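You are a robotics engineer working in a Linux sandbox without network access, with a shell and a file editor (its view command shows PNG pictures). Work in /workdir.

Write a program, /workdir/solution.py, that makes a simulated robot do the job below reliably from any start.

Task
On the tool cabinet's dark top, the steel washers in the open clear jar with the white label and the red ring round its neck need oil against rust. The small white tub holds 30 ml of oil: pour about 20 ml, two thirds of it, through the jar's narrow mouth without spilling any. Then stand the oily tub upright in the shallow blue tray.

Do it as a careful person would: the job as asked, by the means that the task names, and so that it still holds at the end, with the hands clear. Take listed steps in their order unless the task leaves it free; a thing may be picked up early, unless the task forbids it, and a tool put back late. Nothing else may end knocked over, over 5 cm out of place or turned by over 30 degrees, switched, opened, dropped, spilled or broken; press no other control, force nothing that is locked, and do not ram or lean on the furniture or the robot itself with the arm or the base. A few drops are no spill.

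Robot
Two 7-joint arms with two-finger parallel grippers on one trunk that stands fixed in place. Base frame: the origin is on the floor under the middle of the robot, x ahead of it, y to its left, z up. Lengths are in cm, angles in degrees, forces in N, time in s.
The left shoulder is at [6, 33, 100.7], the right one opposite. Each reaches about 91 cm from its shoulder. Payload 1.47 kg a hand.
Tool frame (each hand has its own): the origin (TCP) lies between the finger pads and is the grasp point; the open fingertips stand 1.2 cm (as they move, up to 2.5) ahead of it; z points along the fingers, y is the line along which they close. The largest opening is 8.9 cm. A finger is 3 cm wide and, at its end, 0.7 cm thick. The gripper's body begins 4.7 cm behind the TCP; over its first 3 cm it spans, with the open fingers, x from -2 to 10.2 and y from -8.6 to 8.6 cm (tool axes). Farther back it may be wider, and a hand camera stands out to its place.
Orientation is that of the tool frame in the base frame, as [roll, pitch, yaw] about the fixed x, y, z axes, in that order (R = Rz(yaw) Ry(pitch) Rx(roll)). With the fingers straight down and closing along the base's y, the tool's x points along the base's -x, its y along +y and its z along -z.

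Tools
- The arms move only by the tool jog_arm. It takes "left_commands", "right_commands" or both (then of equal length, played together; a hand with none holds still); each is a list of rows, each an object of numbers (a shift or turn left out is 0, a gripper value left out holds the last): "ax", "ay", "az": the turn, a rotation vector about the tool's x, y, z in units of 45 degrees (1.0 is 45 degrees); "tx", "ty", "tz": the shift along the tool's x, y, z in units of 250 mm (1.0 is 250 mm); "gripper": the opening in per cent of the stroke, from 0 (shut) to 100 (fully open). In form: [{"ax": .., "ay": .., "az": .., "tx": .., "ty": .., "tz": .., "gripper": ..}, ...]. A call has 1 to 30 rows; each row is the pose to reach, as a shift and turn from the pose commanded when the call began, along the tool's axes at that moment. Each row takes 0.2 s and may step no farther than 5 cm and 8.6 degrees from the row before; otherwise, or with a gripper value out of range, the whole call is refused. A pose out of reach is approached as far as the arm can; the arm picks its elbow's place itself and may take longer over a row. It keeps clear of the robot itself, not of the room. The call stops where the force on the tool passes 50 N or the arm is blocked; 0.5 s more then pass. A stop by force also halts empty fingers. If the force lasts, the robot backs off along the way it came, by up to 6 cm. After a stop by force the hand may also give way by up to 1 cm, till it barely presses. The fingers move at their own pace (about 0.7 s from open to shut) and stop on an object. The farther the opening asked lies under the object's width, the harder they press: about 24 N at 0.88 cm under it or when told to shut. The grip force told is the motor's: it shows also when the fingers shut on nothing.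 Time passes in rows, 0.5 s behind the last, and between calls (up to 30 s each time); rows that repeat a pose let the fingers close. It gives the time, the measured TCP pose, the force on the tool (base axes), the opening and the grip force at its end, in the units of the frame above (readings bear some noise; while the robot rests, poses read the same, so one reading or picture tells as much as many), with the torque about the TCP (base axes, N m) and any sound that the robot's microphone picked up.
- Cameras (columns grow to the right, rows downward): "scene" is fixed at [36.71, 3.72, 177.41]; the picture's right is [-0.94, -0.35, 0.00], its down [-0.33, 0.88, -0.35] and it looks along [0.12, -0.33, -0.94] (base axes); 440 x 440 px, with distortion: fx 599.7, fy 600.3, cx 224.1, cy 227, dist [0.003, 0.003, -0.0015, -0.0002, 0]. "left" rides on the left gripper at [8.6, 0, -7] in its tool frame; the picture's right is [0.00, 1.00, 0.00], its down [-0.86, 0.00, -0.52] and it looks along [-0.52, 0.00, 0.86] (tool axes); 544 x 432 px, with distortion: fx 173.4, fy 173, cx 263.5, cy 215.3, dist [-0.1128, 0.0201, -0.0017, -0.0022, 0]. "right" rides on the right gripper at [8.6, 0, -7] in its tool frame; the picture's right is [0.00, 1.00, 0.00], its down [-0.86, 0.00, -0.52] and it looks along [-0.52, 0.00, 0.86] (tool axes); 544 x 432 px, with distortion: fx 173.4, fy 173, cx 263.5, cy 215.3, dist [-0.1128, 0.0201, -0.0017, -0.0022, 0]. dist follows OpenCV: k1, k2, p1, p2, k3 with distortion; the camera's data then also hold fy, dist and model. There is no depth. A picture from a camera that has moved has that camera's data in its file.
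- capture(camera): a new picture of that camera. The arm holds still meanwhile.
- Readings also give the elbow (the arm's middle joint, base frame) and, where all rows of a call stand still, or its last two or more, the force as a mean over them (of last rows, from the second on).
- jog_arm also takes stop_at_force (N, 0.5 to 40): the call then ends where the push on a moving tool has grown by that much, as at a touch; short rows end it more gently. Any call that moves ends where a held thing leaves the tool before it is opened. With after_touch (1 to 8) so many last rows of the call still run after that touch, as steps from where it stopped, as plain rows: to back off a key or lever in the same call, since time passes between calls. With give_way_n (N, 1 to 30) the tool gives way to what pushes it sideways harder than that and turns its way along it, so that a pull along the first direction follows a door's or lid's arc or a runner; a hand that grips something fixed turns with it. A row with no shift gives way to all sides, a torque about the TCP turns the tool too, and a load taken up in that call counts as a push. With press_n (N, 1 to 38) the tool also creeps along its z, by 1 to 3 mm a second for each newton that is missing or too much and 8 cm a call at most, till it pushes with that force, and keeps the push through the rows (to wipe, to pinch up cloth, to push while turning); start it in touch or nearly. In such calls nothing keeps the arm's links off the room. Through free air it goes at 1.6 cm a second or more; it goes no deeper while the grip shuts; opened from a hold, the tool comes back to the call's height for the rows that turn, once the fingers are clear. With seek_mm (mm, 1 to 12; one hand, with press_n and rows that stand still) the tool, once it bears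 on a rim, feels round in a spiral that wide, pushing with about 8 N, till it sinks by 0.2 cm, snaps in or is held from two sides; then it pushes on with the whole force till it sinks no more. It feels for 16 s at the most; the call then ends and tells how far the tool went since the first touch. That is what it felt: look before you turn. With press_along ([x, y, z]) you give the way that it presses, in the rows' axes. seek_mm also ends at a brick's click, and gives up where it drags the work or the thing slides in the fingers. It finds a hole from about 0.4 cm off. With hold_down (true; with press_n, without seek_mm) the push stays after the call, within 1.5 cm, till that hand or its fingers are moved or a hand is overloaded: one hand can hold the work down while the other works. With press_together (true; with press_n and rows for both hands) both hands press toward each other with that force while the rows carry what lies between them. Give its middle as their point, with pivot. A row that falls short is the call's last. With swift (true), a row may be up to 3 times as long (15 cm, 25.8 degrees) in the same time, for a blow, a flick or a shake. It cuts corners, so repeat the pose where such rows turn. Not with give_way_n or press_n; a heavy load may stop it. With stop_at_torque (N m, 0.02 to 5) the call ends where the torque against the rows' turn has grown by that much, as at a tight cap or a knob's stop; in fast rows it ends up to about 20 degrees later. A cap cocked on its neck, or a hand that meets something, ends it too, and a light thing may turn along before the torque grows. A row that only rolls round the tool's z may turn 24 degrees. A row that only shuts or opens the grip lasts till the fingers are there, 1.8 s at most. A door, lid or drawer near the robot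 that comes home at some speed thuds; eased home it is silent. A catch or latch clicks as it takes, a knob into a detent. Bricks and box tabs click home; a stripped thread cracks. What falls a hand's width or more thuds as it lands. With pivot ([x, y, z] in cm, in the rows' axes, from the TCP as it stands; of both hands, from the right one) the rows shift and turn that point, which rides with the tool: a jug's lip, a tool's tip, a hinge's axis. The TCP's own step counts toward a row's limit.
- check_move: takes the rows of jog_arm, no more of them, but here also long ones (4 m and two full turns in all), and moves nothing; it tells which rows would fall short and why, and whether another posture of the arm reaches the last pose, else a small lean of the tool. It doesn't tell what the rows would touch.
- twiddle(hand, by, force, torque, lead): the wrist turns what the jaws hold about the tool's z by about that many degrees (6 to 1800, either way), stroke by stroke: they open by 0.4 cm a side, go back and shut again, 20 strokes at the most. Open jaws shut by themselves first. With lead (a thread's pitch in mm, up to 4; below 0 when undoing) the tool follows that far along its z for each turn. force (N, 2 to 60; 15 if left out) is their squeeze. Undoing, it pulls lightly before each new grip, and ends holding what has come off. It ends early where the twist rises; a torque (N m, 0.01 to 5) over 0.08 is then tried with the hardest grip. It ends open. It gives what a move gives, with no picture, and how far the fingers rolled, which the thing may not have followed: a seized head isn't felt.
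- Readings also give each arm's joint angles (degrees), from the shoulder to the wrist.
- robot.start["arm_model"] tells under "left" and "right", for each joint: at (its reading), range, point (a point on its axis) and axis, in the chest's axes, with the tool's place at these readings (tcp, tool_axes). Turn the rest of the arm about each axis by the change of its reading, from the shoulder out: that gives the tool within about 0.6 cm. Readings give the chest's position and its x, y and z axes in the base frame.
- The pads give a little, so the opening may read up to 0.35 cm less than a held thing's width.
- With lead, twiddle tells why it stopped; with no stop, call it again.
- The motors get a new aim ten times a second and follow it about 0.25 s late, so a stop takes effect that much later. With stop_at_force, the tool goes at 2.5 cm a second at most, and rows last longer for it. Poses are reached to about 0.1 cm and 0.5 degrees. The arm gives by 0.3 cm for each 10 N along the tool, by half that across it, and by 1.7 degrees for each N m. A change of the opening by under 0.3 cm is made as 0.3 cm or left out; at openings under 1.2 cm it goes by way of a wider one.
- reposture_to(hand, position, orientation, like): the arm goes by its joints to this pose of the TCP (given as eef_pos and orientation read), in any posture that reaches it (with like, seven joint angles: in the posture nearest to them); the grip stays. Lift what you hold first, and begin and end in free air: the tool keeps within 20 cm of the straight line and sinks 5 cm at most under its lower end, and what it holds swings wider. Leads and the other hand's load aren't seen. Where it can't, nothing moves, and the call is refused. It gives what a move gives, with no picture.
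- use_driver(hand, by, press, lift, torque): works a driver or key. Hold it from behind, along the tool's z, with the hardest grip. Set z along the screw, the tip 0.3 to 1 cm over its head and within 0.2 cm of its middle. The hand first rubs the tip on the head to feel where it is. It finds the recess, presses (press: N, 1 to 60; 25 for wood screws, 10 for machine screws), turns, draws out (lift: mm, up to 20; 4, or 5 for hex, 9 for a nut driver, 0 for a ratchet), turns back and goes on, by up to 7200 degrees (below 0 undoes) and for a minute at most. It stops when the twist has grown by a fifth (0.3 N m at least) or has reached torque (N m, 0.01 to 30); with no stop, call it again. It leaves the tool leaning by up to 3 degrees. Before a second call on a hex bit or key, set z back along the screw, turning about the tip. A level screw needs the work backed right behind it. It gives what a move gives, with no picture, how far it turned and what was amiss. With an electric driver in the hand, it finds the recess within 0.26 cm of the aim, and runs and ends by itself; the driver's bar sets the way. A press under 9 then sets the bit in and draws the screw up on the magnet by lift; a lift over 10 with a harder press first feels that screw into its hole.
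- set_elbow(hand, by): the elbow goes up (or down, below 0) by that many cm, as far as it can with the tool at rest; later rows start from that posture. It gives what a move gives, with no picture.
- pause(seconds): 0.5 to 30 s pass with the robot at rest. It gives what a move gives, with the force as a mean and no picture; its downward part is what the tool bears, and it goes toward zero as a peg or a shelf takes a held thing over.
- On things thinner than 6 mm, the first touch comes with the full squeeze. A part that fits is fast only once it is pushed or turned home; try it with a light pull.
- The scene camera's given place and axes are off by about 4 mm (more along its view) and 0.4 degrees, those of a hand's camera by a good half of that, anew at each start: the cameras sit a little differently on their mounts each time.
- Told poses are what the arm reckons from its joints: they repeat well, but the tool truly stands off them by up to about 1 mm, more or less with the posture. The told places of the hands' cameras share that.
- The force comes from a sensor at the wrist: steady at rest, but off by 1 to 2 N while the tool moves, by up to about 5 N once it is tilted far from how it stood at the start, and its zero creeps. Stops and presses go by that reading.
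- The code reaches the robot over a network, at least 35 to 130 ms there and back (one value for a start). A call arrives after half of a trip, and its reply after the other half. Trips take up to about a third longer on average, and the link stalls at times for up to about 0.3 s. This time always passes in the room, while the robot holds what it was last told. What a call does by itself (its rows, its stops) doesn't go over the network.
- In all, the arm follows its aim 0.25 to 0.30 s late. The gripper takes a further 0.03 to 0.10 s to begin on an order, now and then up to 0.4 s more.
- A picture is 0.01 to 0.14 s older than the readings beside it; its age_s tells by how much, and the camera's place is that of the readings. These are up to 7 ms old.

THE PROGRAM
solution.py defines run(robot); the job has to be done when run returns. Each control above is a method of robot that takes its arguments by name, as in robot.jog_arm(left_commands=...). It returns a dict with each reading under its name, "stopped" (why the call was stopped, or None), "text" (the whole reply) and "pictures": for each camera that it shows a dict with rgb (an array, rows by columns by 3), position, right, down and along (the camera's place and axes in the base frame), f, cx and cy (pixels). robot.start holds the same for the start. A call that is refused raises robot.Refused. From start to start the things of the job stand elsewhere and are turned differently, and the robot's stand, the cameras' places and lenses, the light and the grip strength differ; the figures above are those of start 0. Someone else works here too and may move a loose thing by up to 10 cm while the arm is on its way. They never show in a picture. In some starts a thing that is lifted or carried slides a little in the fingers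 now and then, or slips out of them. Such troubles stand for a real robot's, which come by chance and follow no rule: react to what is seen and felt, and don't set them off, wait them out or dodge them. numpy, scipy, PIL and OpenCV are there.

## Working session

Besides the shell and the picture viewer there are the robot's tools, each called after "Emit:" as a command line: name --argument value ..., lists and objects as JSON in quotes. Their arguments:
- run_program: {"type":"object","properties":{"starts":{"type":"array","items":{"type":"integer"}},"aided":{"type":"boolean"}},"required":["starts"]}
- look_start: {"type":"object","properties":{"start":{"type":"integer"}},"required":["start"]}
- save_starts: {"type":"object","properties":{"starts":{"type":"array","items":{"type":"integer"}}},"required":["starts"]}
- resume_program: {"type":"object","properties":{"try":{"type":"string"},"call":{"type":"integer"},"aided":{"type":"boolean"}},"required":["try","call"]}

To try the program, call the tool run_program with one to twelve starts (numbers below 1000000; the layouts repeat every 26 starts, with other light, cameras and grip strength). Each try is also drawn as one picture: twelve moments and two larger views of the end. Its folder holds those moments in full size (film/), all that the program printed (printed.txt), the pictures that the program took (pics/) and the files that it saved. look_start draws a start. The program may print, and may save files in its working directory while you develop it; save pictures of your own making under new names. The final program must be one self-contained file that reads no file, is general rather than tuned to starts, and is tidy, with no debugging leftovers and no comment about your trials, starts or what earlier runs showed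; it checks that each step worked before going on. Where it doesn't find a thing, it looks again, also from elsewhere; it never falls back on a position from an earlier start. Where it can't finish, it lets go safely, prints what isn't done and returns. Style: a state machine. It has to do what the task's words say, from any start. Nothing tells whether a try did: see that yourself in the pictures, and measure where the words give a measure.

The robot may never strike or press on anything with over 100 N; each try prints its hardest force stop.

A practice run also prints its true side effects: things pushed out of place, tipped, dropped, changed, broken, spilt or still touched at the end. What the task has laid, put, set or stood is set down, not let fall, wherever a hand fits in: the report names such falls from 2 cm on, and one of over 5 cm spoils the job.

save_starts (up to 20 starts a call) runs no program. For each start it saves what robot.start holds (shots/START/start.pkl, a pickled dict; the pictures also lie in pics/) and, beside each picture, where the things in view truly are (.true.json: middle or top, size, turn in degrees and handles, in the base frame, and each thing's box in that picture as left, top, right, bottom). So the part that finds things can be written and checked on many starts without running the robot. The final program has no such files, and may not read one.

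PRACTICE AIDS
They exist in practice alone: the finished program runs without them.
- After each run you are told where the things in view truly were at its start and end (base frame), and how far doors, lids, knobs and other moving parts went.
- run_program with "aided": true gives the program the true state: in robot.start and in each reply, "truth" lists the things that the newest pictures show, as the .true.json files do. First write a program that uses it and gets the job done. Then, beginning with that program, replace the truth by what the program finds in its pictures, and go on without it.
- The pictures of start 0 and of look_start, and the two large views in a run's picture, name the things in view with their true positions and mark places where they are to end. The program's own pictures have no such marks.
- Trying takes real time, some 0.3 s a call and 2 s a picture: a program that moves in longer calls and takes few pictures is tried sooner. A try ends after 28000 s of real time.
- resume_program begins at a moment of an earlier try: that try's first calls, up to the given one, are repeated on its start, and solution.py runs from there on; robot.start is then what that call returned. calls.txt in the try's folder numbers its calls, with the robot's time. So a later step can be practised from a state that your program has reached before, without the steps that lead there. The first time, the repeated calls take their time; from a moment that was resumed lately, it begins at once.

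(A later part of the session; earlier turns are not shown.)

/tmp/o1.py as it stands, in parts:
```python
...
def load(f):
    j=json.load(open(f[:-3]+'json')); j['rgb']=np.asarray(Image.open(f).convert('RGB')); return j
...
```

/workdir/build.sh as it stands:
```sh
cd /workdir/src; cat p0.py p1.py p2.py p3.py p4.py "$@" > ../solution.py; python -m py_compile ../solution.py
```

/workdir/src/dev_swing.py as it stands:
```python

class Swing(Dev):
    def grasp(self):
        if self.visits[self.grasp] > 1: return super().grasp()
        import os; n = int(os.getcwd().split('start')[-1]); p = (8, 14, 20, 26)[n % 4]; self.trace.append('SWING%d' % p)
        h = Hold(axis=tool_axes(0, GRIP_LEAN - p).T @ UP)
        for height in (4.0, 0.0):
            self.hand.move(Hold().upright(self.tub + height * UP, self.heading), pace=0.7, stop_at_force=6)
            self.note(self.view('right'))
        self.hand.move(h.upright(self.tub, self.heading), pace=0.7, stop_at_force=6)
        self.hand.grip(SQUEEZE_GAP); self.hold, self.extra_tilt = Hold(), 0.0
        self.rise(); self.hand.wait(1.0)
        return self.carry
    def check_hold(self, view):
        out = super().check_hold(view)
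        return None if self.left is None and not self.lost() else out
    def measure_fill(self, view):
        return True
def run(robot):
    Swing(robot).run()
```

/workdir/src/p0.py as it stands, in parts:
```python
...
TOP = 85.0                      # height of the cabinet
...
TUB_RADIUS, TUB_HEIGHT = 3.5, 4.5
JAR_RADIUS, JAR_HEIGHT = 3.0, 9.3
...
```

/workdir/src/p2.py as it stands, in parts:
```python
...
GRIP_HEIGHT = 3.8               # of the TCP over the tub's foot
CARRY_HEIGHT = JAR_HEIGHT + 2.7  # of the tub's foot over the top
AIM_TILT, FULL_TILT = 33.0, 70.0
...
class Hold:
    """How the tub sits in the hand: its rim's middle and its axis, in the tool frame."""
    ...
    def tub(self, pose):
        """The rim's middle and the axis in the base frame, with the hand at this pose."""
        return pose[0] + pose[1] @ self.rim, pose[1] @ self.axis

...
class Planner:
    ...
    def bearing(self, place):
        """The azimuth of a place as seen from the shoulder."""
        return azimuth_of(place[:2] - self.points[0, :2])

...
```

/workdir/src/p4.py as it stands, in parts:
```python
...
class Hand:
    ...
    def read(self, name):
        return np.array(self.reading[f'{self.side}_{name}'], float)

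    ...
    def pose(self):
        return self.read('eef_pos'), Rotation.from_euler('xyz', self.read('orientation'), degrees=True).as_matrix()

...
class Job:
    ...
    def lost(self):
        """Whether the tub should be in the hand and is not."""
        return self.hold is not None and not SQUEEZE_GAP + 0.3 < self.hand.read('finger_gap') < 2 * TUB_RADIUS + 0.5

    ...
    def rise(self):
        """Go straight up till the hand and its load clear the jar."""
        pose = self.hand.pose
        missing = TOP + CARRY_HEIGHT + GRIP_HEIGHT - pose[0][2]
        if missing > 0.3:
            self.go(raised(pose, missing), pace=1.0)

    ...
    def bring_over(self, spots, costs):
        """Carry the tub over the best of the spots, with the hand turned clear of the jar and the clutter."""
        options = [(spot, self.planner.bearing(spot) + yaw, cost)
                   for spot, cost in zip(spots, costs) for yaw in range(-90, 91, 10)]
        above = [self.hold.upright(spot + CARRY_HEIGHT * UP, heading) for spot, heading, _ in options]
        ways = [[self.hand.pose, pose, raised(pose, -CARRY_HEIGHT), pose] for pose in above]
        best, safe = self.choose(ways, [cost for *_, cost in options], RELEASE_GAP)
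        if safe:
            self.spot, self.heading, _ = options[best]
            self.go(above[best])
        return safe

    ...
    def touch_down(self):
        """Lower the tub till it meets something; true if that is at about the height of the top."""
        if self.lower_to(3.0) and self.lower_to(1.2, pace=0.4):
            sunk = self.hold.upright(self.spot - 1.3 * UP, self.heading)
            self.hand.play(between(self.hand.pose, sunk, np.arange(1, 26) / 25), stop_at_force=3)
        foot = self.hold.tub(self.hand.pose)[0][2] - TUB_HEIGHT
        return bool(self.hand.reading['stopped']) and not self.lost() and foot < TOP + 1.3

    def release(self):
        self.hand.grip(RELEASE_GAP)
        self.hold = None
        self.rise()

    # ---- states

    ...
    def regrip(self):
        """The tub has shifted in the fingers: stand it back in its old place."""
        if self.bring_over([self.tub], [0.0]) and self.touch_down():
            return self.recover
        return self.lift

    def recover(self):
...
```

View /workdir/runs/070_start127/film.png

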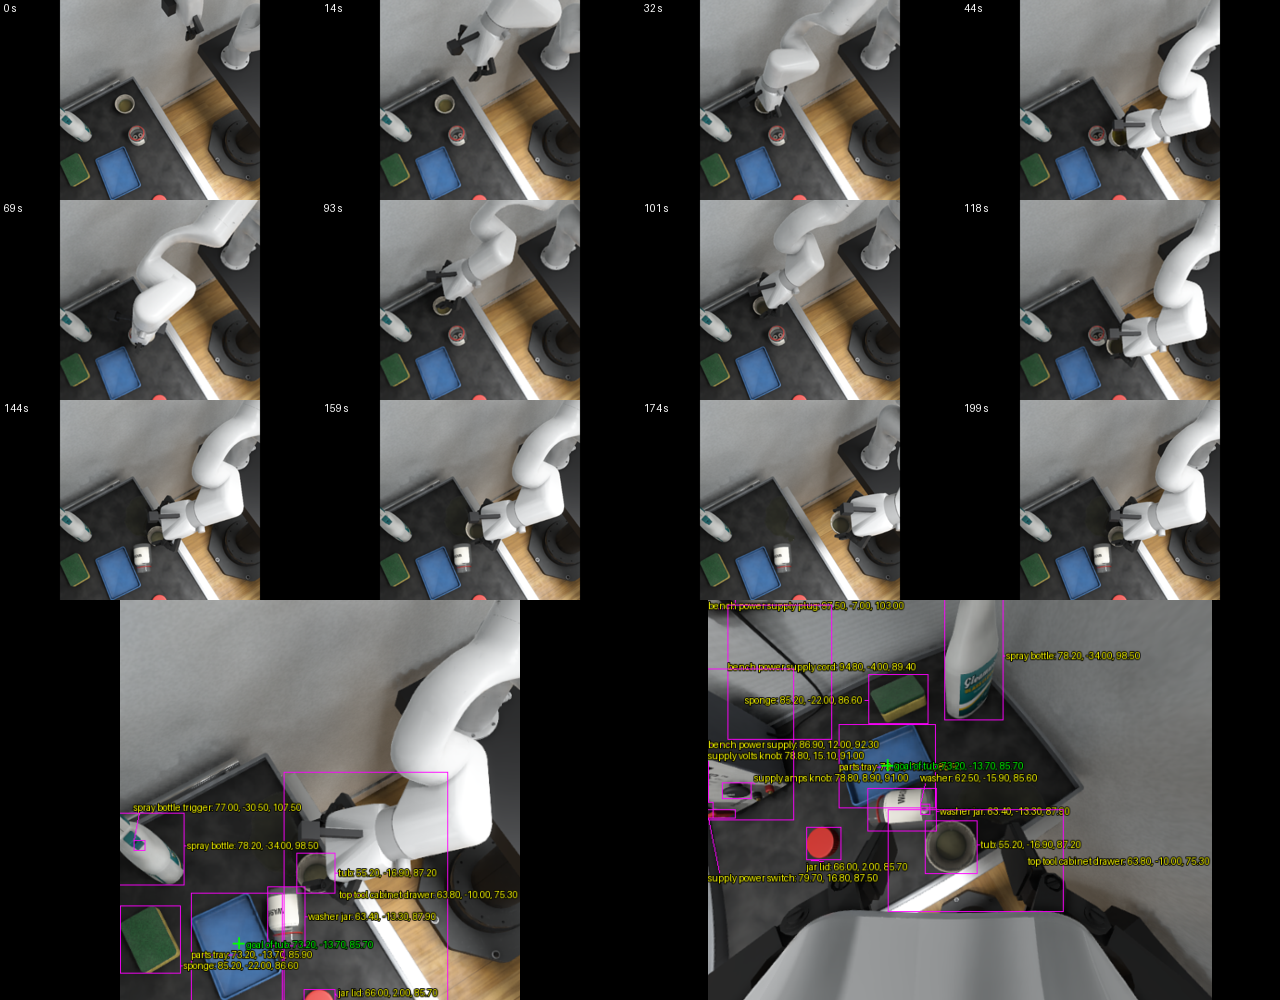

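```bash
cd /workdir; cat runs/070_start127/calls.txt | cut -c1-200; cat > /tmp/l127.py <<'E'
import pickle, numpy as np
np.set_printoptions(precision=2, suppress=True, linewidth=200)
L=pickle.load(open('/workdir/runs/070_start127/log.pkl','rb'))
for i,e in enumerate(L):
    t={x['name']:x for x in (e['truth'] or [])} if isinstance(e['truth'],list) else e['truth']
    print(i,e['cam'],e['tag'],e['ra'].get('time_s'),e['ra'].get('right_eef_pos'),e['ra'].get('right_finger_gap'),'hold',None if e['hold'] is None else e['hold'][0],'tub',e['tub'],'jar',e['jar'])
print(L[-1]['truth'])
E
python /tmp/l127.py
```

```text
1 2.6 s jog_arm
2 6.8 s reposture_to
3 7.0 s capture
4 8.6 s jog_arm
5 8.8 s capture
6 10.9 s jog_arm
7 11.1 s capture
8 14.1 s jog_arm
9 14.3 s capture
10 16.6 s jog_arm
11 18.0 s reposture_to
12 19.2 s jog_arm
13 21.2 s jog_arm
14 21.4 s capture
15 22.0 s capture
16 26.6 s jog_arm
17 26.8 s capture
18 29.6 s jog_arm
19 29.8 s capture
20 32.3 s jog_arm
21 33.6 s jog_arm
22 36.7 s jog_arm
23 38.3 s pause
24 38.5 s capture
25 38.8 s capture
26 42.5 s jog_arm
27 44.1 s pause
28 44.3 s capture
29 49.2 s jog_arm
30 51.4 s pause
31 51.5 s capture
32 55.5 s jog_arm
33 59.1 s pause
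34 62.2 s jog_arm
35 63.3 s jog_arm
36 65.5 s pause
37 65.6 s capture
38 67.1 s jog_arm
39 69.3 s pause
40 69.4 s capture
41 71.5 s jog_arm
42 73.6 s pause
43 73.8 s capture
44 77.5 s jog_arm
45 80.4 s jog_arm
46 85.1 s jog_arm
47 86.8 s jog_arm
48 88.5 s jog_arm
49 89.6 s jog_arm
50 92.7 s jog_arm
51 92.8 s capture
52 93.3 s capture
53 94.6 s jog_arm
54 95.7 s jog_arm
55 95.8 s capture
56 96.4 s capture
57 100.9 s jog_arm
58 101.0 s capture
59 101.5 s capture
60 104.4 s jog_arm
61 104.5 s capture
62 106.2 s jog_arm
63 109.2 s jog_arm
64 110.9 s pause
65 111.1 s capture
66 111.5 s capture
67 111.8 s capture
68 116.0 s jog_arm
69 117.7 s pause
70 117.9 s capture
71 120.5 s jog_arm
72 125.6 s jog_arm
73 127.3 s jog_arm
74 132.9 s jog_arm
75 135.8 s jog_arm
76 137.5 s pause
77 137.7 s capture
78 138.8 s jog_arm
79 139.0 s capture
80 139.4 s capture
81 141.3 s jog_arm
82 143.4 s jog_arm
83 143.5 s capture
84 143.9 s capture
85 148.5 s jog_arm
86 148.7 s capture
87 149.1 s capture
88 151.8 s jog_arm
89 152.0 s capture
90 153.3 s jog_arm
91 156.4 s jog_arm
92 158.1 s pause
93 158.2 s capture
94 158.6 s capture
95 158.8 s capture
96 161.4 s jog_arm
97 161.5 s capture
98 161.8 s capture
99 164.6 s jog_arm
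100 164.8 s capture
101 165.1 s capture
102 169.4 s jog_arm
103 169.5 s capture
104 169.8 s capture
105 173.3 s jog_arm
106 173.6 s capture
107 174.0 s capture
108 176.6 s jog_arm
109 176.8 s capture
110 177.1 s capture
111 184.7 s jog_arm
112 189.4 s jog_arm
113 191.0 s jog_arm
114 194.7 s jog_arm
115 195.8 s jog_arm
116 198.8 s jog_arm
0 scene survey 6.8 [50.01, -25.01, 111.99] 8.89 hold None tub None jar None
1 right survey 8.6 [49.99, -17.95, 111.98] 8.89 hold None tub [ 59.88 -33.48  85.  ] jar [ 61.56 -20.92  85.  ]
2 right survey 10.9 [50.11, -2.01, 112.04] 8.89 hold None tub [ 59.63 -32.95  85.  ] jar [ 61.47 -20.55  85.  ]
3 right survey 14.1 [49.93, -32.09, 112.08] 8.89 hold None tub [ 59.61 -32.94  85.  ] jar [ 61.35 -20.55  85.  ]
4 scene reach 21.2 [59.69, -33.03, 100.78] 8.39 hold None tub [ 59.67 -33.05  85.  ] jar [ 61.45 -20.51  85.  ]
5 right reach 21.2 [59.69, -33.03, 100.78] 8.39 hold None tub [ 59.67 -33.05  85.  ] jar [ 61.45 -20.51  85.  ]
6 right grasp 26.6 [59.62, -33.03, 92.74] 8.39 hold None tub [ 59.65 -33.06  85.  ] jar [ 61.37 -20.55  85.  ]
7 right grasp 29.6 [59.69, -33.13, 88.82] 8.39 hold None tub [ 59.64 -33.08  85.  ] jar [ 61.33 -20.64  85.  ]
8 scene search 38.3 [59.64, -32.99, 100.67] 6.91 hold [ 0.49  0.   -0.49] tub [ 59.65 -33.06  85.  ] jar [ 61.33 -20.64  85.  ]
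9 right search 38.3 [59.64, -32.99, 100.67] 6.91 hold [ 0.49  0.   -0.49] tub [ 59.65 -33.06  85.  ] jar [ 61.33 -20.64  85.  ]
10 right carry 44.1 [55.63, -14.32, 100.86] 6.91 hold [ 0.49  0.   -0.49] tub [ 59.65 -33.06  85.  ] jar [ 61.41 -20.59  85.  ]
11 right aim 51.4 [59.24, -18.16, 99.78] 6.91 hold [ 0.49  0.   -0.49] tub [ 59.65 -33.06  85.  ] jar [ 61.46 -20.59  85.  ]
12 right measure_rest 65.5 [59.25, -18.21, 99.78] 6.91 hold [ 0.49  0.   -0.49] tub [ 59.65 -33.06  85.  ] jar [ 61.48 -20.73  85.  ]
13 right measure_rest 69.3 [59.31, -18.45, 99.5] 6.91 hold [ 0.49  0.   -0.49] tub [ 59.65 -33.06  85.  ] jar [ 61.48 -20.73  85.  ]
14 right measure_rest 73.6 [59.12, -18.23, 100.26] 6.91 hold [ 0.49  0.   -0.49] tub [ 59.65 -33.06  85.  ] jar [ 61.48 -20.73  85.  ]
15 scene recover 92.7 [59.64, -33.12, 100.81] 8.14 hold None tub [ 59.65 -33.06  85.  ] jar [ 61.48 -20.73  85.  ]
16 right recover 92.7 [59.64, -33.12, 100.81] 8.14 hold None tub [ 60.83 -33.16  85.  ] jar [ 61.48 -20.73  85.  ]
17 scene reach 95.7 [60.66, -32.63, 100.73] 8.39 hold None tub [ 60.69 -32.77  85.  ] jar [ 61.48 -20.73  85.  ]
18 right reach 95.7 [60.66, -32.63, 100.73] 8.39 hold None tub [ 60.69 -32.77  85.  ] jar [ 61.48 -20.73  85.  ]
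19 scene grasp 100.9 [60.73, -32.78, 92.9] 8.39 hold None tub [ 60.64 -32.74  85.  ] jar [ 61.48 -20.73  85.  ]
20 right grasp 100.9 [60.73, -32.78, 92.9] 8.39 hold None tub [ 60.64 -32.74  85.  ] jar [ 61.48 -20.73  85.  ]
21 right grasp 104.4 [60.57, -32.78, 88.8] 8.39 hold None tub [ 60.62 -32.78  85.  ] jar [ 61.36 -20.67  85.  ]
22 right lift 110.9 [60.6, -32.79, 100.76] 6.88 hold [ 0.49  0.   -0.49] tub [ 60.6  -32.78  85.  ] jar [ 61.36 -20.67  85.  ]
23 scene search 110.9 [60.6, -32.79, 100.76] 6.88 hold [ 0.53 -0.31 -0.31] tub [ 60.6  -32.78  85.  ] jar [ 61.36 -20.67  85.  ]
24 right search 110.9 [60.6, -32.79, 100.76] 6.88 hold [ 0.53 -0.31 -0.31] tub [ 60.6  -32.78  85.  ] jar [ 61.36 -20.67  85.  ]
25 right carry 117.7 [57.83, -12.89, 100.84] 6.62 hold [ 0.53 -0.31 -0.31] tub [ 60.6  -32.78  85.  ] jar [ 61.42 -20.55  85.  ]
26 right lift 137.5 [60.37, -32.81, 100.89] 5.62 hold [-1.35 -0.34  1.5 ] tub [ 60.6  -32.78  85.  ] jar [ 61.46 -20.62  85.  ]
27 scene recover 138.8 [60.37, -32.81, 100.89] 8.14 hold None tub [ 60.6  -32.78  85.  ] jar [ 61.46 -20.62  85.  ]
28 right recover 138.8 [60.37, -32.81, 100.89] 8.14 hold None tub [ 55.67 -17.05  85.  ] jar [ 61.46 -20.62  85.  ]
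29 scene reach 143.4 [55.64, -16.99, 100.8] 8.39 hold None tub [ 55.67 -17.05  85.  ] jar [ 61.46 -20.62  85.  ]
30 right reach 143.4 [55.64, -16.99, 100.8] 8.39 hold None tub [ 55.67 -17.05  85.  ] jar [ 61.46 -20.62  85.  ]
31 scene grasp 148.5 [55.61, -16.9, 92.74] 8.39 hold None tub [ 55.61 -16.81  85.  ] jar [ 61.46 -20.62  85.  ]
32 right grasp 148.5 [55.61, -16.9, 92.74] 8.39 hold None tub [ 55.61 -16.81  85.  ] jar [ 61.46 -20.62  85.  ]
33 right grasp 151.8 [55.55, -16.74, 88.79] 8.39 hold None tub [ 55.59 -16.8   85.  ] jar [ 61.46 -20.62  85.  ]
34 right lift 158.1 [55.62, -16.74, 100.75] 6.88 hold [ 0.49  0.   -0.49] tub [ 55.59 -16.81  85.  ] jar [ 61.46 -20.62  85.  ]
35 scene search 158.1 [55.62, -16.74, 100.75] 6.88 hold [ 0.57 -0.29 -0.33] tub [ 55.59 -16.81  85.  ] jar [ 61.46 -20.62  85.  ]
36 right search 158.1 [55.62, -16.74, 100.75] 6.88 hold [ 0.57 -0.29 -0.33] tub [ 55.59 -16.81  85.  ] jar [ 61.46 -20.62  85.  ]
37 scene search 161.4 [49.74, -18.13, 112.17] 6.88 hold [ 0.57 -0.29 -0.33] tub [ 55.59 -16.81  85.  ] jar [ 61.46 -20.62  85.  ]
38 right search 161.4 [49.74, -18.13, 112.17] 6.88 hold [ 0.57 -0.29 -0.33] tub [ 55.59 -16.81  85.  ] jar [ 61.46 -20.62  85.  ]
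39 scene search 164.6 [49.92, -2.31, 112.04] 6.88 hold [ 0.57 -0.29 -0.33] tub [ 55.59 -16.81  85.  ] jar [ 61.46 -20.62  85.  ]
40 right search 164.6 [49.92, -2.31, 112.04] 6.88 hold [ 0.57 -0.29 -0.33] tub [ 55.59 -16.81  85.  ] jar [ 61.46 -20.62  85.  ]
41 scene search 169.4 [49.66, -32.19, 111.94] 6.88 hold [ 0.57 -0.29 -0.33] tub [ 55.59 -16.81  85.  ] jar [ 61.46 -20.62  85.  ]
42 right search 169.4 [49.66, -32.19, 111.94] 6.88 hold [ 0.57 -0.29 -0.33] tub [ 55.59 -16.81  85.  ] jar [ 61.46 -20.62  85.  ]
43 scene search 173.3 [44.68, -10.17, 108.05] 6.77 hold [ 0.57 -0.29 -0.33] tub [ 55.59 -16.81  85.  ] jar [ 61.46 -20.62  85.  ]
44 right search 173.3 [44.68, -10.17, 108.05] 6.77 hold [ 0.57 -0.29 -0.33] tub [ 55.59 -16.81  85.  ] jar [ 61.46 -20.62  85.  ]
45 scene search 176.6 [53.63, -18.21, 116.06] 6.77 hold [ 0.57 -0.29 -0.33] tub [ 55.59 -16.81  85.  ] jar [ 61.46 -20.62  85.  ]
46 right search 176.6 [53.63, -18.21, 116.06] 6.77 hold [ 0.57 -0.29 -0.33] tub [ 55.59 -16.81  85.  ] jar [ 61.46 -20.62  85.  ]
[{'name': 'tub', 'centre': [53.5, -18.1, 114.4], 'size': [7.0, 6.7, 4.5], 'yaw': -107.0, 'tilt': 1, 'foot_top_z': [112.1, 116.7]}, {'name': 'washer jar', 'centre': [63.4, -13.3, 87.9], 'size': [6.0, 6.0, 9.3], 'yaw': -28.0, 'tilt': 91, 'foot_top_z': [84.2, 91.6]}, {'name': 'parts tray', 'centre': [73.2, -13.7, 85.9], 'size': [15.0, 11.0, 1.8], 'yaw': 84.0, 'tilt': 0, 'foot_top_z': [85.0, 86.8]}, {'name': 'spray bottle trigger', 'centre': [77.0, -30.5, 107.5], 'handles': [[76.7, -29.9, 107.0]], 'moves': 'turns', 'axis': [-0.94, -0.34, 0.0], 'pivot': [77.1, -30.9, 109.8], 'now': -0.0, 'shut_open': [0.0, 20.0]}, {'name': 'spray bottle', 'centre': [78.2, -34.0, 98.5], 'size': [11.1, 5.8, 27.0], 'yaw': -70.0, 'tilt': 0, 'foot_top_z': [85.0, 112.0]}, {'name':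 'jar lid', 'centre': [66.0, 2.0, 85.7], 'size': [5.1, 5.1, 1.5], 'yaw': -90.0, 'tilt': 0, 'foot_top_z': [85.0, 86.5]}, {'name': 'top tool cabinet drawer', 'centre': [63.8, -10.0, 75.3], 'handles': [[47.8, -10.0, 80.2]], 'moves': 'slides', 'axis': [-1.0, 0.0, 0.0], 'now': 0.0, 'shut_open': [0.0, 37.5]}, {'name': 'sponge', 'centre': [85.2, -22.0, 86.6], 'corners': [[88.2, -26.5, 85.3], [88.2, -17.5, 85.3], [82.2, -17.5, 85.3], [82.2, -26.5, 87.9]], 'top_z': 88.2}, {'name': 'supply amps knob', 'centre': [78.8, 8.9, 91.0], 'handles': [[78.5, 8.9, 91.0]], 'moves': 'turns', 'axis': [1.0, 0.0, 0.0], 'pivot': [80.0, 8.9, 91.0], 'now': -45.0, 'shut_open': [-45.0, 45.0]}]
```

```bash
cd /workdir; cat > /tmp/l127.py <<'E'
import pickle, numpy as np
from PIL import Image
np.set_printoptions(precision=2, suppress=True, linewidth=200)
L=pickle.load(open('/workdir/runs/070_start127/log.pkl','rb'))
for i,e in enumerate(L):
    t={x['name']:x for x in (e['truth'] or [])}
    print(i,e['cam'],e['tag'],e['ra'].get('time_s'),e['ra'].get('right_eef_pos'),e['ra'].get('right_orientation'),e['ra'].get('right_finger_gap'),e['ra'].get('right_finger_force'),[(k,t[k]['centre'],t[k]['tilt']) for k in ('tub','washer jar') if k in t])
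ims=[L[i]['pic']['rgb'] for i in (21,22,24,25,26,28)]
Image.fromarray(np.vstack([np.hstack(ims[:3]),np.hstack(ims[3:])])).save('/tmp/a.png')
E
python /tmp/l127.py | sed -n 18,32p
```

```text
17 scene reach 95.7 [60.66, -32.63, 100.73] [179.6, -44.8, -10.1] 8.39 0.1 [('tub', [60.4, -33.1, 87.2], 0), ('washer jar', [61.2, -20.8, 89.6], 0)]
18 right reach 95.7 [60.66, -32.63, 100.73] [179.6, -44.8, -10.1] 8.39 0.1 [('tub', [60.4, -33.1, 87.2], 0), ('washer jar', [61.2, -20.8, 89.6], 0)]
19 scene grasp 100.9 [60.73, -32.78, 92.9] [179.7, -45.0, -9.7] 8.39 0.1 [('tub', [60.4, -33.1, 87.2], 0), ('washer jar', [61.2, -20.8, 89.6], 0)]
20 right grasp 100.9 [60.73, -32.78, 92.9] [179.7, -45.0, -9.7] 8.39 0.1 [('tub', [60.4, -33.1, 87.2], 0), ('washer jar', [61.2, -20.8, 89.6], 0)]
21 right grasp 104.4 [60.57, -32.78, 88.8] [-179.6, -45.2, -10.2] 8.39 0.0 [('tub', [60.4, -33.1, 87.2], 0), ('washer jar', [61.2, -20.8, 89.6], 0)]
22 right lift 110.9 [60.6, -32.79, 100.76] [-179.6, -45.2, -10.2] 6.88 27.6 [('tub', [60.5, -32.8, 99.2], 1), ('washer jar', [61.2, -20.8, 89.6], 0)]
23 scene search 110.9 [60.6, -32.79, 100.76] [-179.6, -45.2, -10.2] 6.88 27.6 [('tub', [60.5, -32.8, 99.2], 1), ('washer jar', [61.2, -20.8, 89.6], 0)]
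24 right search 110.9 [60.6, -32.79, 100.76] [-179.6, -45.2, -10.2] 6.88 27.6 [('tub', [60.5, -32.8, 99.2], 1), ('washer jar', [61.2, -20.8, 89.6], 0)]
25 right carry 117.7 [57.83, -12.89, 100.84] [-179.9, -44.9, -27.3] 6.62 25.4 [('tub', [57.7, -12.8, 96.5], 1), ('washer jar', [61.2, -20.8, 89.6], 0)]
26 right lift 137.5 [60.37, -32.81, 100.89] [-179.5, -44.9, -60.1] 5.62 0.0 [('tub', [55.3, -17.1, 87.2], 0), ('washer jar', [63.4, -13.3, 87.9], 91)]
27 scene recover 138.8 [60.37, -32.81, 100.89] [-179.5, -44.9, -60.1] 8.14 0.1 [('tub', [55.3, -17.1, 87.2], 0), ('washer jar', [63.4, -13.3, 87.9], 91)]
28 right recover 138.8 [60.37, -32.81, 100.89] [-179.5, -44.9, -60.1] 8.14 0.1 [('tub', [55.3, -17.1, 87.2], 0), ('washer jar', [63.4, -13.3, 87.9], 91)]
29 scene reach 143.4 [55.64, -16.99, 100.8] [179.7, -45.0, -24.9] 8.39 0.1 [('tub', [55.3, -17.1, 87.2], 0), ('washer jar', [63.4, -13.3, 87.9], 91)]
30 right reach 143.4 [55.64, -16.99, 100.8] [179.7, -45.0, -24.9] 8.39 0.1 [('tub', [55.3, -17.1, 87.2], 0), ('washer jar', [63.4, -13.3, 87.9], 91)]
31 scene grasp 148.5 [55.61, -16.9, 92.74] [179.7, -45.0, -25.0] 8.39 0.0 [('tub', [55.3, -17.1, 87.2], 0), ('washer jar', [63.4, -13.3, 87.9], 91)]
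```

View /tmp/a.png

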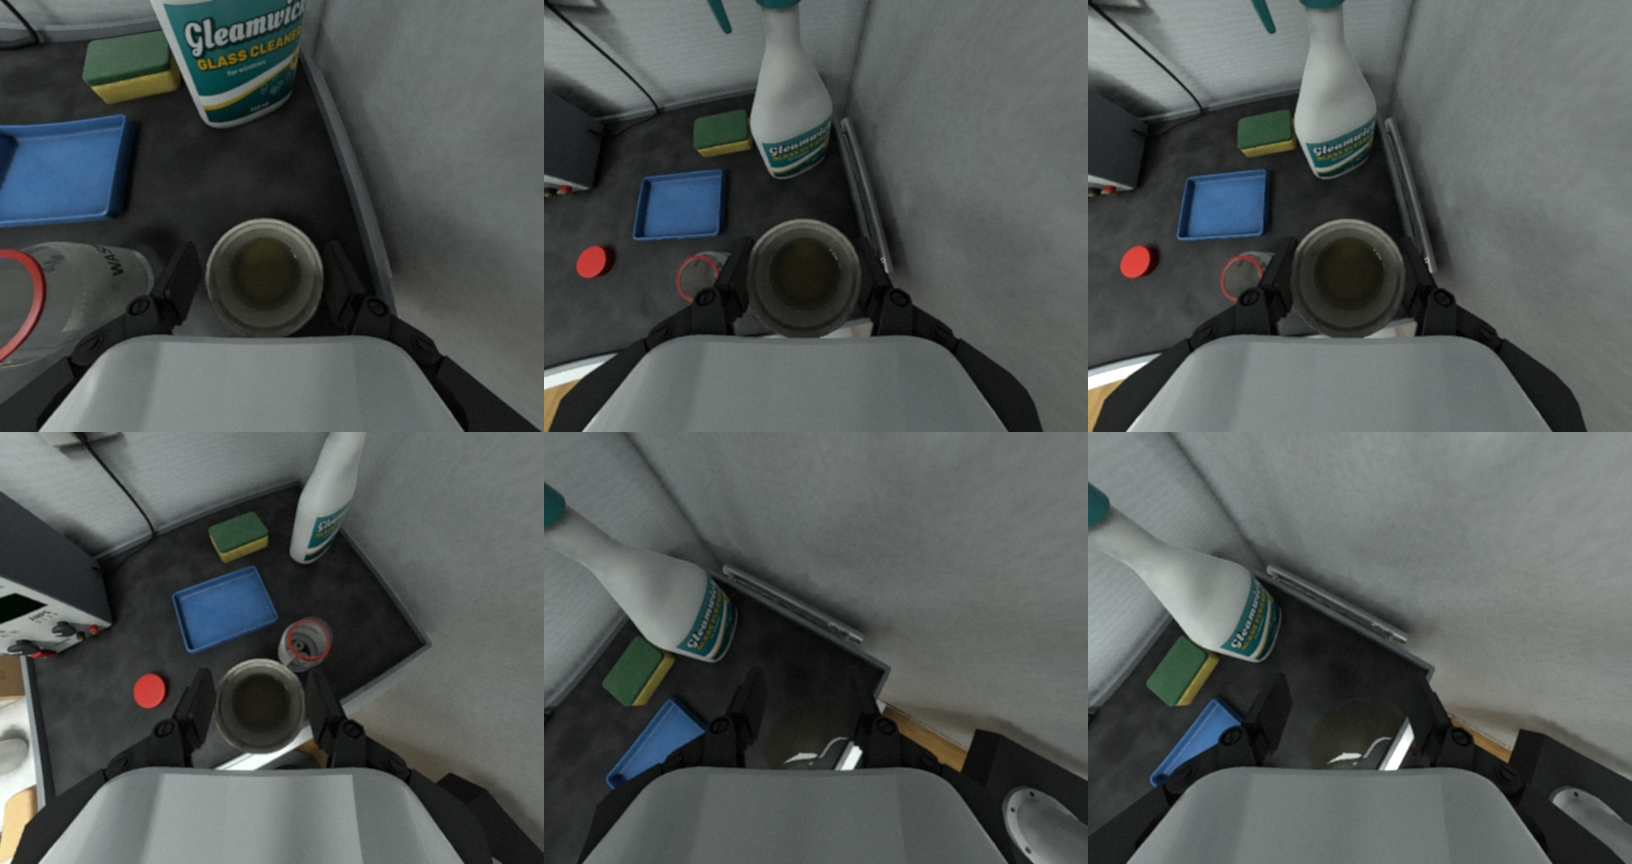

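```bash
cd /workdir/src; python - <<'E'
import re
p=open('p2.py').read()
p=p.replace("CARRY_HEIGHT = JAR_HEIGHT + 2.7  # of the tub's foot over the top","CARRY_HEIGHT = JAR_HEIGHT + 3.5  # of the tub's foot: it clears the jar even if it slides down to the fingertips")
open('p2.py','w').write(p)
p=open('p4.py').read()
old="""        pose = self.hand.pose
        missing = TOP + CARRY_HEIGHT + GRIP_HEIGHT - pose[0][2]
"""
new="""        pose = self.hand.pose
        missing = TOP + CARRY_HEIGHT + TUB_HEIGHT - (self.hold or Hold()).tub(pose)[0][2]
"""
assert old in p; p=p.replace(old,new)
old="""        options = [(spot, self.planner.bearing(spot) + yaw, cost)
"""
new="""        self.rise()
        options = [(spot, self.planner.bearing(spot) + yaw, cost)
"""
assert old in p; p=p.replace(old,new)
old="""        if self.bring_over([self.tub], [0.0]) and self.touch_down():
            return self.recover
        return self.lift
"""
new="""        stands = self.bring_over([self.tub], [0.0]) and not self.lost() and self.touch_down()
        return self.recover if stands or self.lost() else self.lift
"""
assert old in p; p=p.replace(old,new)
open('p4.py','w').write(p)
E
cd /workdir; sh build.sh dev_tail.py dev_swing.py; awk 'length>120' src/p?.py
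```

```text
(no output)
```

Emit:
run_program --starts '[127,131,135]' --aided true

```text
start 127: the program ran to its end; ended at 176 s after 95 calls; force stops 0; side effects: none; picture: runs/071_start127/film.png
truly, at the start (base frame, cm): tub middle [59.5, -33.4, 87.2], turned 128.0 degrees; washer jar middle [61.2, -20.8, 89.6], turned 81.0 degrees; parts tray middle [73.2, -13.7, 85.9], turned 84.0 degrees; spray bottle trigger middle [77.0, -30.5, 107.5], turned to -0.0 degrees (shut 0.0, open 20.0); washer middle [60.1, -21.2, 85.5], turned 81.0 degrees; washer middle [62.1, -21.5, 85.5], turned 81.0 degrees; jar lid middle [66.0, 2.0, 85.7], turned -90.0 degrees
truly, at the end (base frame, cm): tub middle [73.2, -13.6, 87.6], turned 90.0 degrees; washer jar middle [61.3, -21.0, 89.6], turned 82.0 degrees; parts tray middle [73.2, -13.7, 85.9], turned 84.0 degrees; spray bottle trigger middle [77.0, -30.5, 107.5], turned to -0.0 degrees (shut 0.0, open 20.0); spray bottle middle [78.2, -34.0, 98.5], turned -70.0 degrees; bench power supply plug middle [97.5, -7.0, 103.0], turned -90.0 degrees; sponge middle [85.2, -22.0, 86.6]; jar lid middle [66.0, 2.0, 85.7], turned -90.0 degrees; supply amps knob middle [78.8, 8.9, 91.0], turned to -45.0 degrees (shut -45.0, open 45.0); bench power supply cord middle [94.8, -4.0, 89.4]; bench power supply middle [86.9, 12.0, 92.3], turned -90.0 degrees; top tool cabinet drawer middle [63.8, -10.0, 75.3], slid to 0.0 (shut 0.0, open 37.5); supply volts knob middle [78.8, 15.1, 91.0], turned to -45.0 degrees (shut -45.0, open 45.0); supply power switch middle [79.7, 16.8, 87.5], turned to -14.0 degrees (shut -14.0, open 14.0); second tool cabinet drawer middle [63.8, -10.0, 64.4], slid to 0.0 (shut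 0.0, open 37.5)
truly, parts that move: spray bottle trigger turns from 0 (shut) to 20 (open) degrees: -0 at the start, -0 to -0 on the way, -0 at the end; top tool cabinet drawer slides from 0 (shut) to 375 (open) mm: 0 at the start, 0 to 0 on the way, 0 at the end; supply amps knob turns from -45 (shut) to 45 (open) degrees: -45 at the start, -45 to -45 on the way, -45 at the end; supply volts knob turns from -45 (shut) to 45 (open) degrees: -45 at the start, -45 to -45 on the way, -45 at the end; supply power switch turns from -14 (shut) to 14 (open) degrees: -14 at the start, -14 to -14 on the way, -14 at the end; second tool cabinet drawer slides from 0 (shut) to 375 (open) mm: 0 at the start, 0 to 0 on the way, 0 at the end; third tool cabinet drawer slides from 0 (shut) to 375 (open) mm: 0 at the start, 0 to 0 on the way, 0 at the end
The oil left in the tub does not show; it is reckoned from the tilt.
Done: about 21 ml of 30 ml are poured into the jar.
Done: the tub stands in the tray.
survey reach SWING26 grasp search carry aim measure_rest [62.4 deg: 30.0>9.4] recover reach grasp lift search carry aim measure_rest [61.7 deg: 30.0>9.4] search set_down verify

start 131: the program ran to its end; ended at 190 s after 104 calls; force stops 0; side effects: none; picture: runs/071_start131/film.png
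truly, at the start (base frame, cm): tub middle [62.9, -37.1, 87.2], turned 133.0 degrees; washer jar middle [55.8, -9.3, 89.6], turned -77.0 degrees; parts tray middle [69.1, -21.0, 85.9], turned -90.0 degrees; washer middle [54.7, -9.0, 85.5], turned -77.0 degrees; washer middle [56.6, -8.5, 85.5], turned -77.0 degrees
truly, at the end (base frame, cm): tub middle [69.6, -20.8, 87.6], turned 107.0 degrees; washer jar middle [55.8, -9.3, 89.6], turned -77.0 degrees; parts tray middle [69.1, -21.0, 85.9], turned -90.0 degrees; spray bottle trigger middle [73.9, -35.5, 107.5], turned to -0.0 degrees (shut 0.0, open 20.0); spray bottle middle [75.1, -39.0, 98.5], turned -70.0 degrees; sponge middle [82.1, -27.0, 86.6]; jar lid middle [66.0, -3.0, 85.7], turned -90.0 degrees; bench power supply plug middle [97.5, -12.0, 103.0], turned -90.0 degrees; supply amps knob middle [78.8, 3.9, 91.0], turned to -45.0 degrees (shut -45.0, open 45.0); top tool cabinet drawer middle [63.8, -15.0, 75.3], slid to 0.0 (shut 0.0, open 37.5); bench power supply cord middle [94.8, -9.0, 89.4]; supply volts knob middle [78.8, 10.1, 91.0], turned to -45.0 degrees (shut -45.0, open 45.0); bench power supply middle [86.9, 7.0, 92.3], turned -90.0 degrees; supply power switch middle [79.7, 11.8, 87.5], turned to -14.0 degrees (shut -14.0, open 14.0); second tool cabinet drawer middle [63.8, -15.0, 64.4], slid to 0.0 (shut 0.0, open 37.5)
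truly, parts that move: spray bottle trigger turns from 0 (shut) to 20 (open) degrees: -0 at the start, -0 to -0 on the way, -0 at the end; top tool cabinet drawer slides from 0 (shut) to 375 (open) mm: 0 at the start, 0 to 0 on the way, 0 at the end; supply amps knob turns from -45 (shut) to 45 (open) degrees: -45 at the start, -45 to -45 on the way, -45 at the end; supply volts knob turns from -45 (shut) to 45 (open) degrees: -45 at the start, -45 to -45 on the way, -45 at the end; supply power switch turns from -14 (shut) to 14 (open) degrees: -14 at the start, -14 to -14 on the way, -14 at the end; second tool cabinet drawer slides from 0 (shut) to 375 (open) mm: 0 at the start, 0 to 0 on the way, 0 at the end; third tool cabinet drawer slides from 0 (shut) to 375 (open) mm: 0 at the start, 0 to 0 on the way, 0 at the end
The oil left in the tub does not show; it is reckoned from the tilt.
Done: about 20 ml of 30 ml are poured into the jar.
Done: the tub stands in the tray.
survey reach SWING26 grasp search carry aim measure_rest [62.1 deg: 30.0>9.7] recover reach grasp lift search carry aim measure_rest [62.1 deg: 30.0>12.6] aim measure_rest [64.7 deg: 30.0>10.5] search set_down verify

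start 135: the program ran to its end; ended at 165 s after 95 calls; force stops 0; side effects: none; picture: runs/071_start135/film.png
truly, at the start (base frame, cm): tub middle [64.0, -36.0, 87.2], turned 18.0 degrees; washer jar middle [60.3, -20.4, 89.6], turned 16.0 degrees; parts tray middle [77.6, -25.3, 85.9], turned 1.0 degrees
truly, at the end (base frame, cm): tub middle [77.4, -25.6, 87.6], turned 24.0 degrees; parts tray middle [77.6, -25.3, 85.9], turned 1.0 degrees; spray bottle trigger middle [81.9, -35.5, 107.5], turned to -0.0 degrees (shut 0.0, open 20.0); spray bottle middle [83.1, -39.0, 98.5], turned -70.0 degrees; sponge middle [90.1, -27.0, 86.6]; bench power supply plug middle [102.5, -12.0, 103.0], turned -90.0 degrees; jar lid middle [71.0, -3.0, 85.7], turned -90.0 degrees; bench power supply cord middle [99.8, -9.0, 89.4]; supply amps knob middle [83.8, 3.9, 91.0], turned to -45.0 degrees (shut -45.0, open 45.0); top tool cabinet drawer middle [68.8, -15.0, 75.3], slid to 0.0 (shut 0.0, open 37.5); bench power supply middle [91.9, 7.0, 92.3], turned -90.0 degrees; supply volts knob middle [83.8, 10.1, 91.0], turned to -45.0 degrees (shut -45.0, open 45.0); supply power switch middle [84.7, 11.8, 87.5], turned to -14.0 degrees (shut -14.0, open 14.0); second tool cabinet drawer middle [68.8, -15.0, 64.4], slid to 0.0 (shut 0.0, open 37.5)
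truly, parts that move: spray bottle trigger turns from 0 (shut) to 20 (open) degrees: -0 at the start, -0 to -0 on the way, -0 at the end; top tool cabinet drawer slides from 0 (shut) to 375 (open) mm: 0 at the start, 0 to 0 on the way, 0 at the end; supply amps knob turns from -45 (shut) to 45 (open) degrees: -45 at the start, -45 to -45 on the way, -45 at the end; supply volts knob turns from -45 (shut) to 45 (open) degrees: -45 at the start, -45 to -45 on the way, -45 at the end; supply power switch turns from -14 (shut) to 14 (open) degrees: -14 at the start, -14 to -14 on the way, -14 at the end; second tool cabinet drawer slides from 0 (shut) to 375 (open) mm: 0 at the start, 0 to 0 on the way, 0 at the end; third tool cabinet drawer slides from 0 (shut) to 375 (open) mm: 0 at the start, 0 to 0 on the way, 0 at the end
Done: about 19 ml of 30 ml are poured into the jar.
Done: the tub stands in the tray.
survey reach SWING26 grasp search carry aim measure_rest [62.0 deg: 30.0>26.7] recover reach grasp lift search carry aim measure_rest [62.0 deg: 30.0>11.0] search set_down verify
```

```bash
cd /workdir; sh build.sh; cp solution.py /tmp/final_072.py; wc -l solution.py; awk 'length>120' solution.py; python -m pyflakes solution.py 2>/dev/null; tail -5 solution.py
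```

```text
1043 solution.py
        print('Done: the tub stands in the tray.' if self.placed else 'Not done: the tub is not standing in the tray.')


def run(robot):
    Job(robot).run()
```

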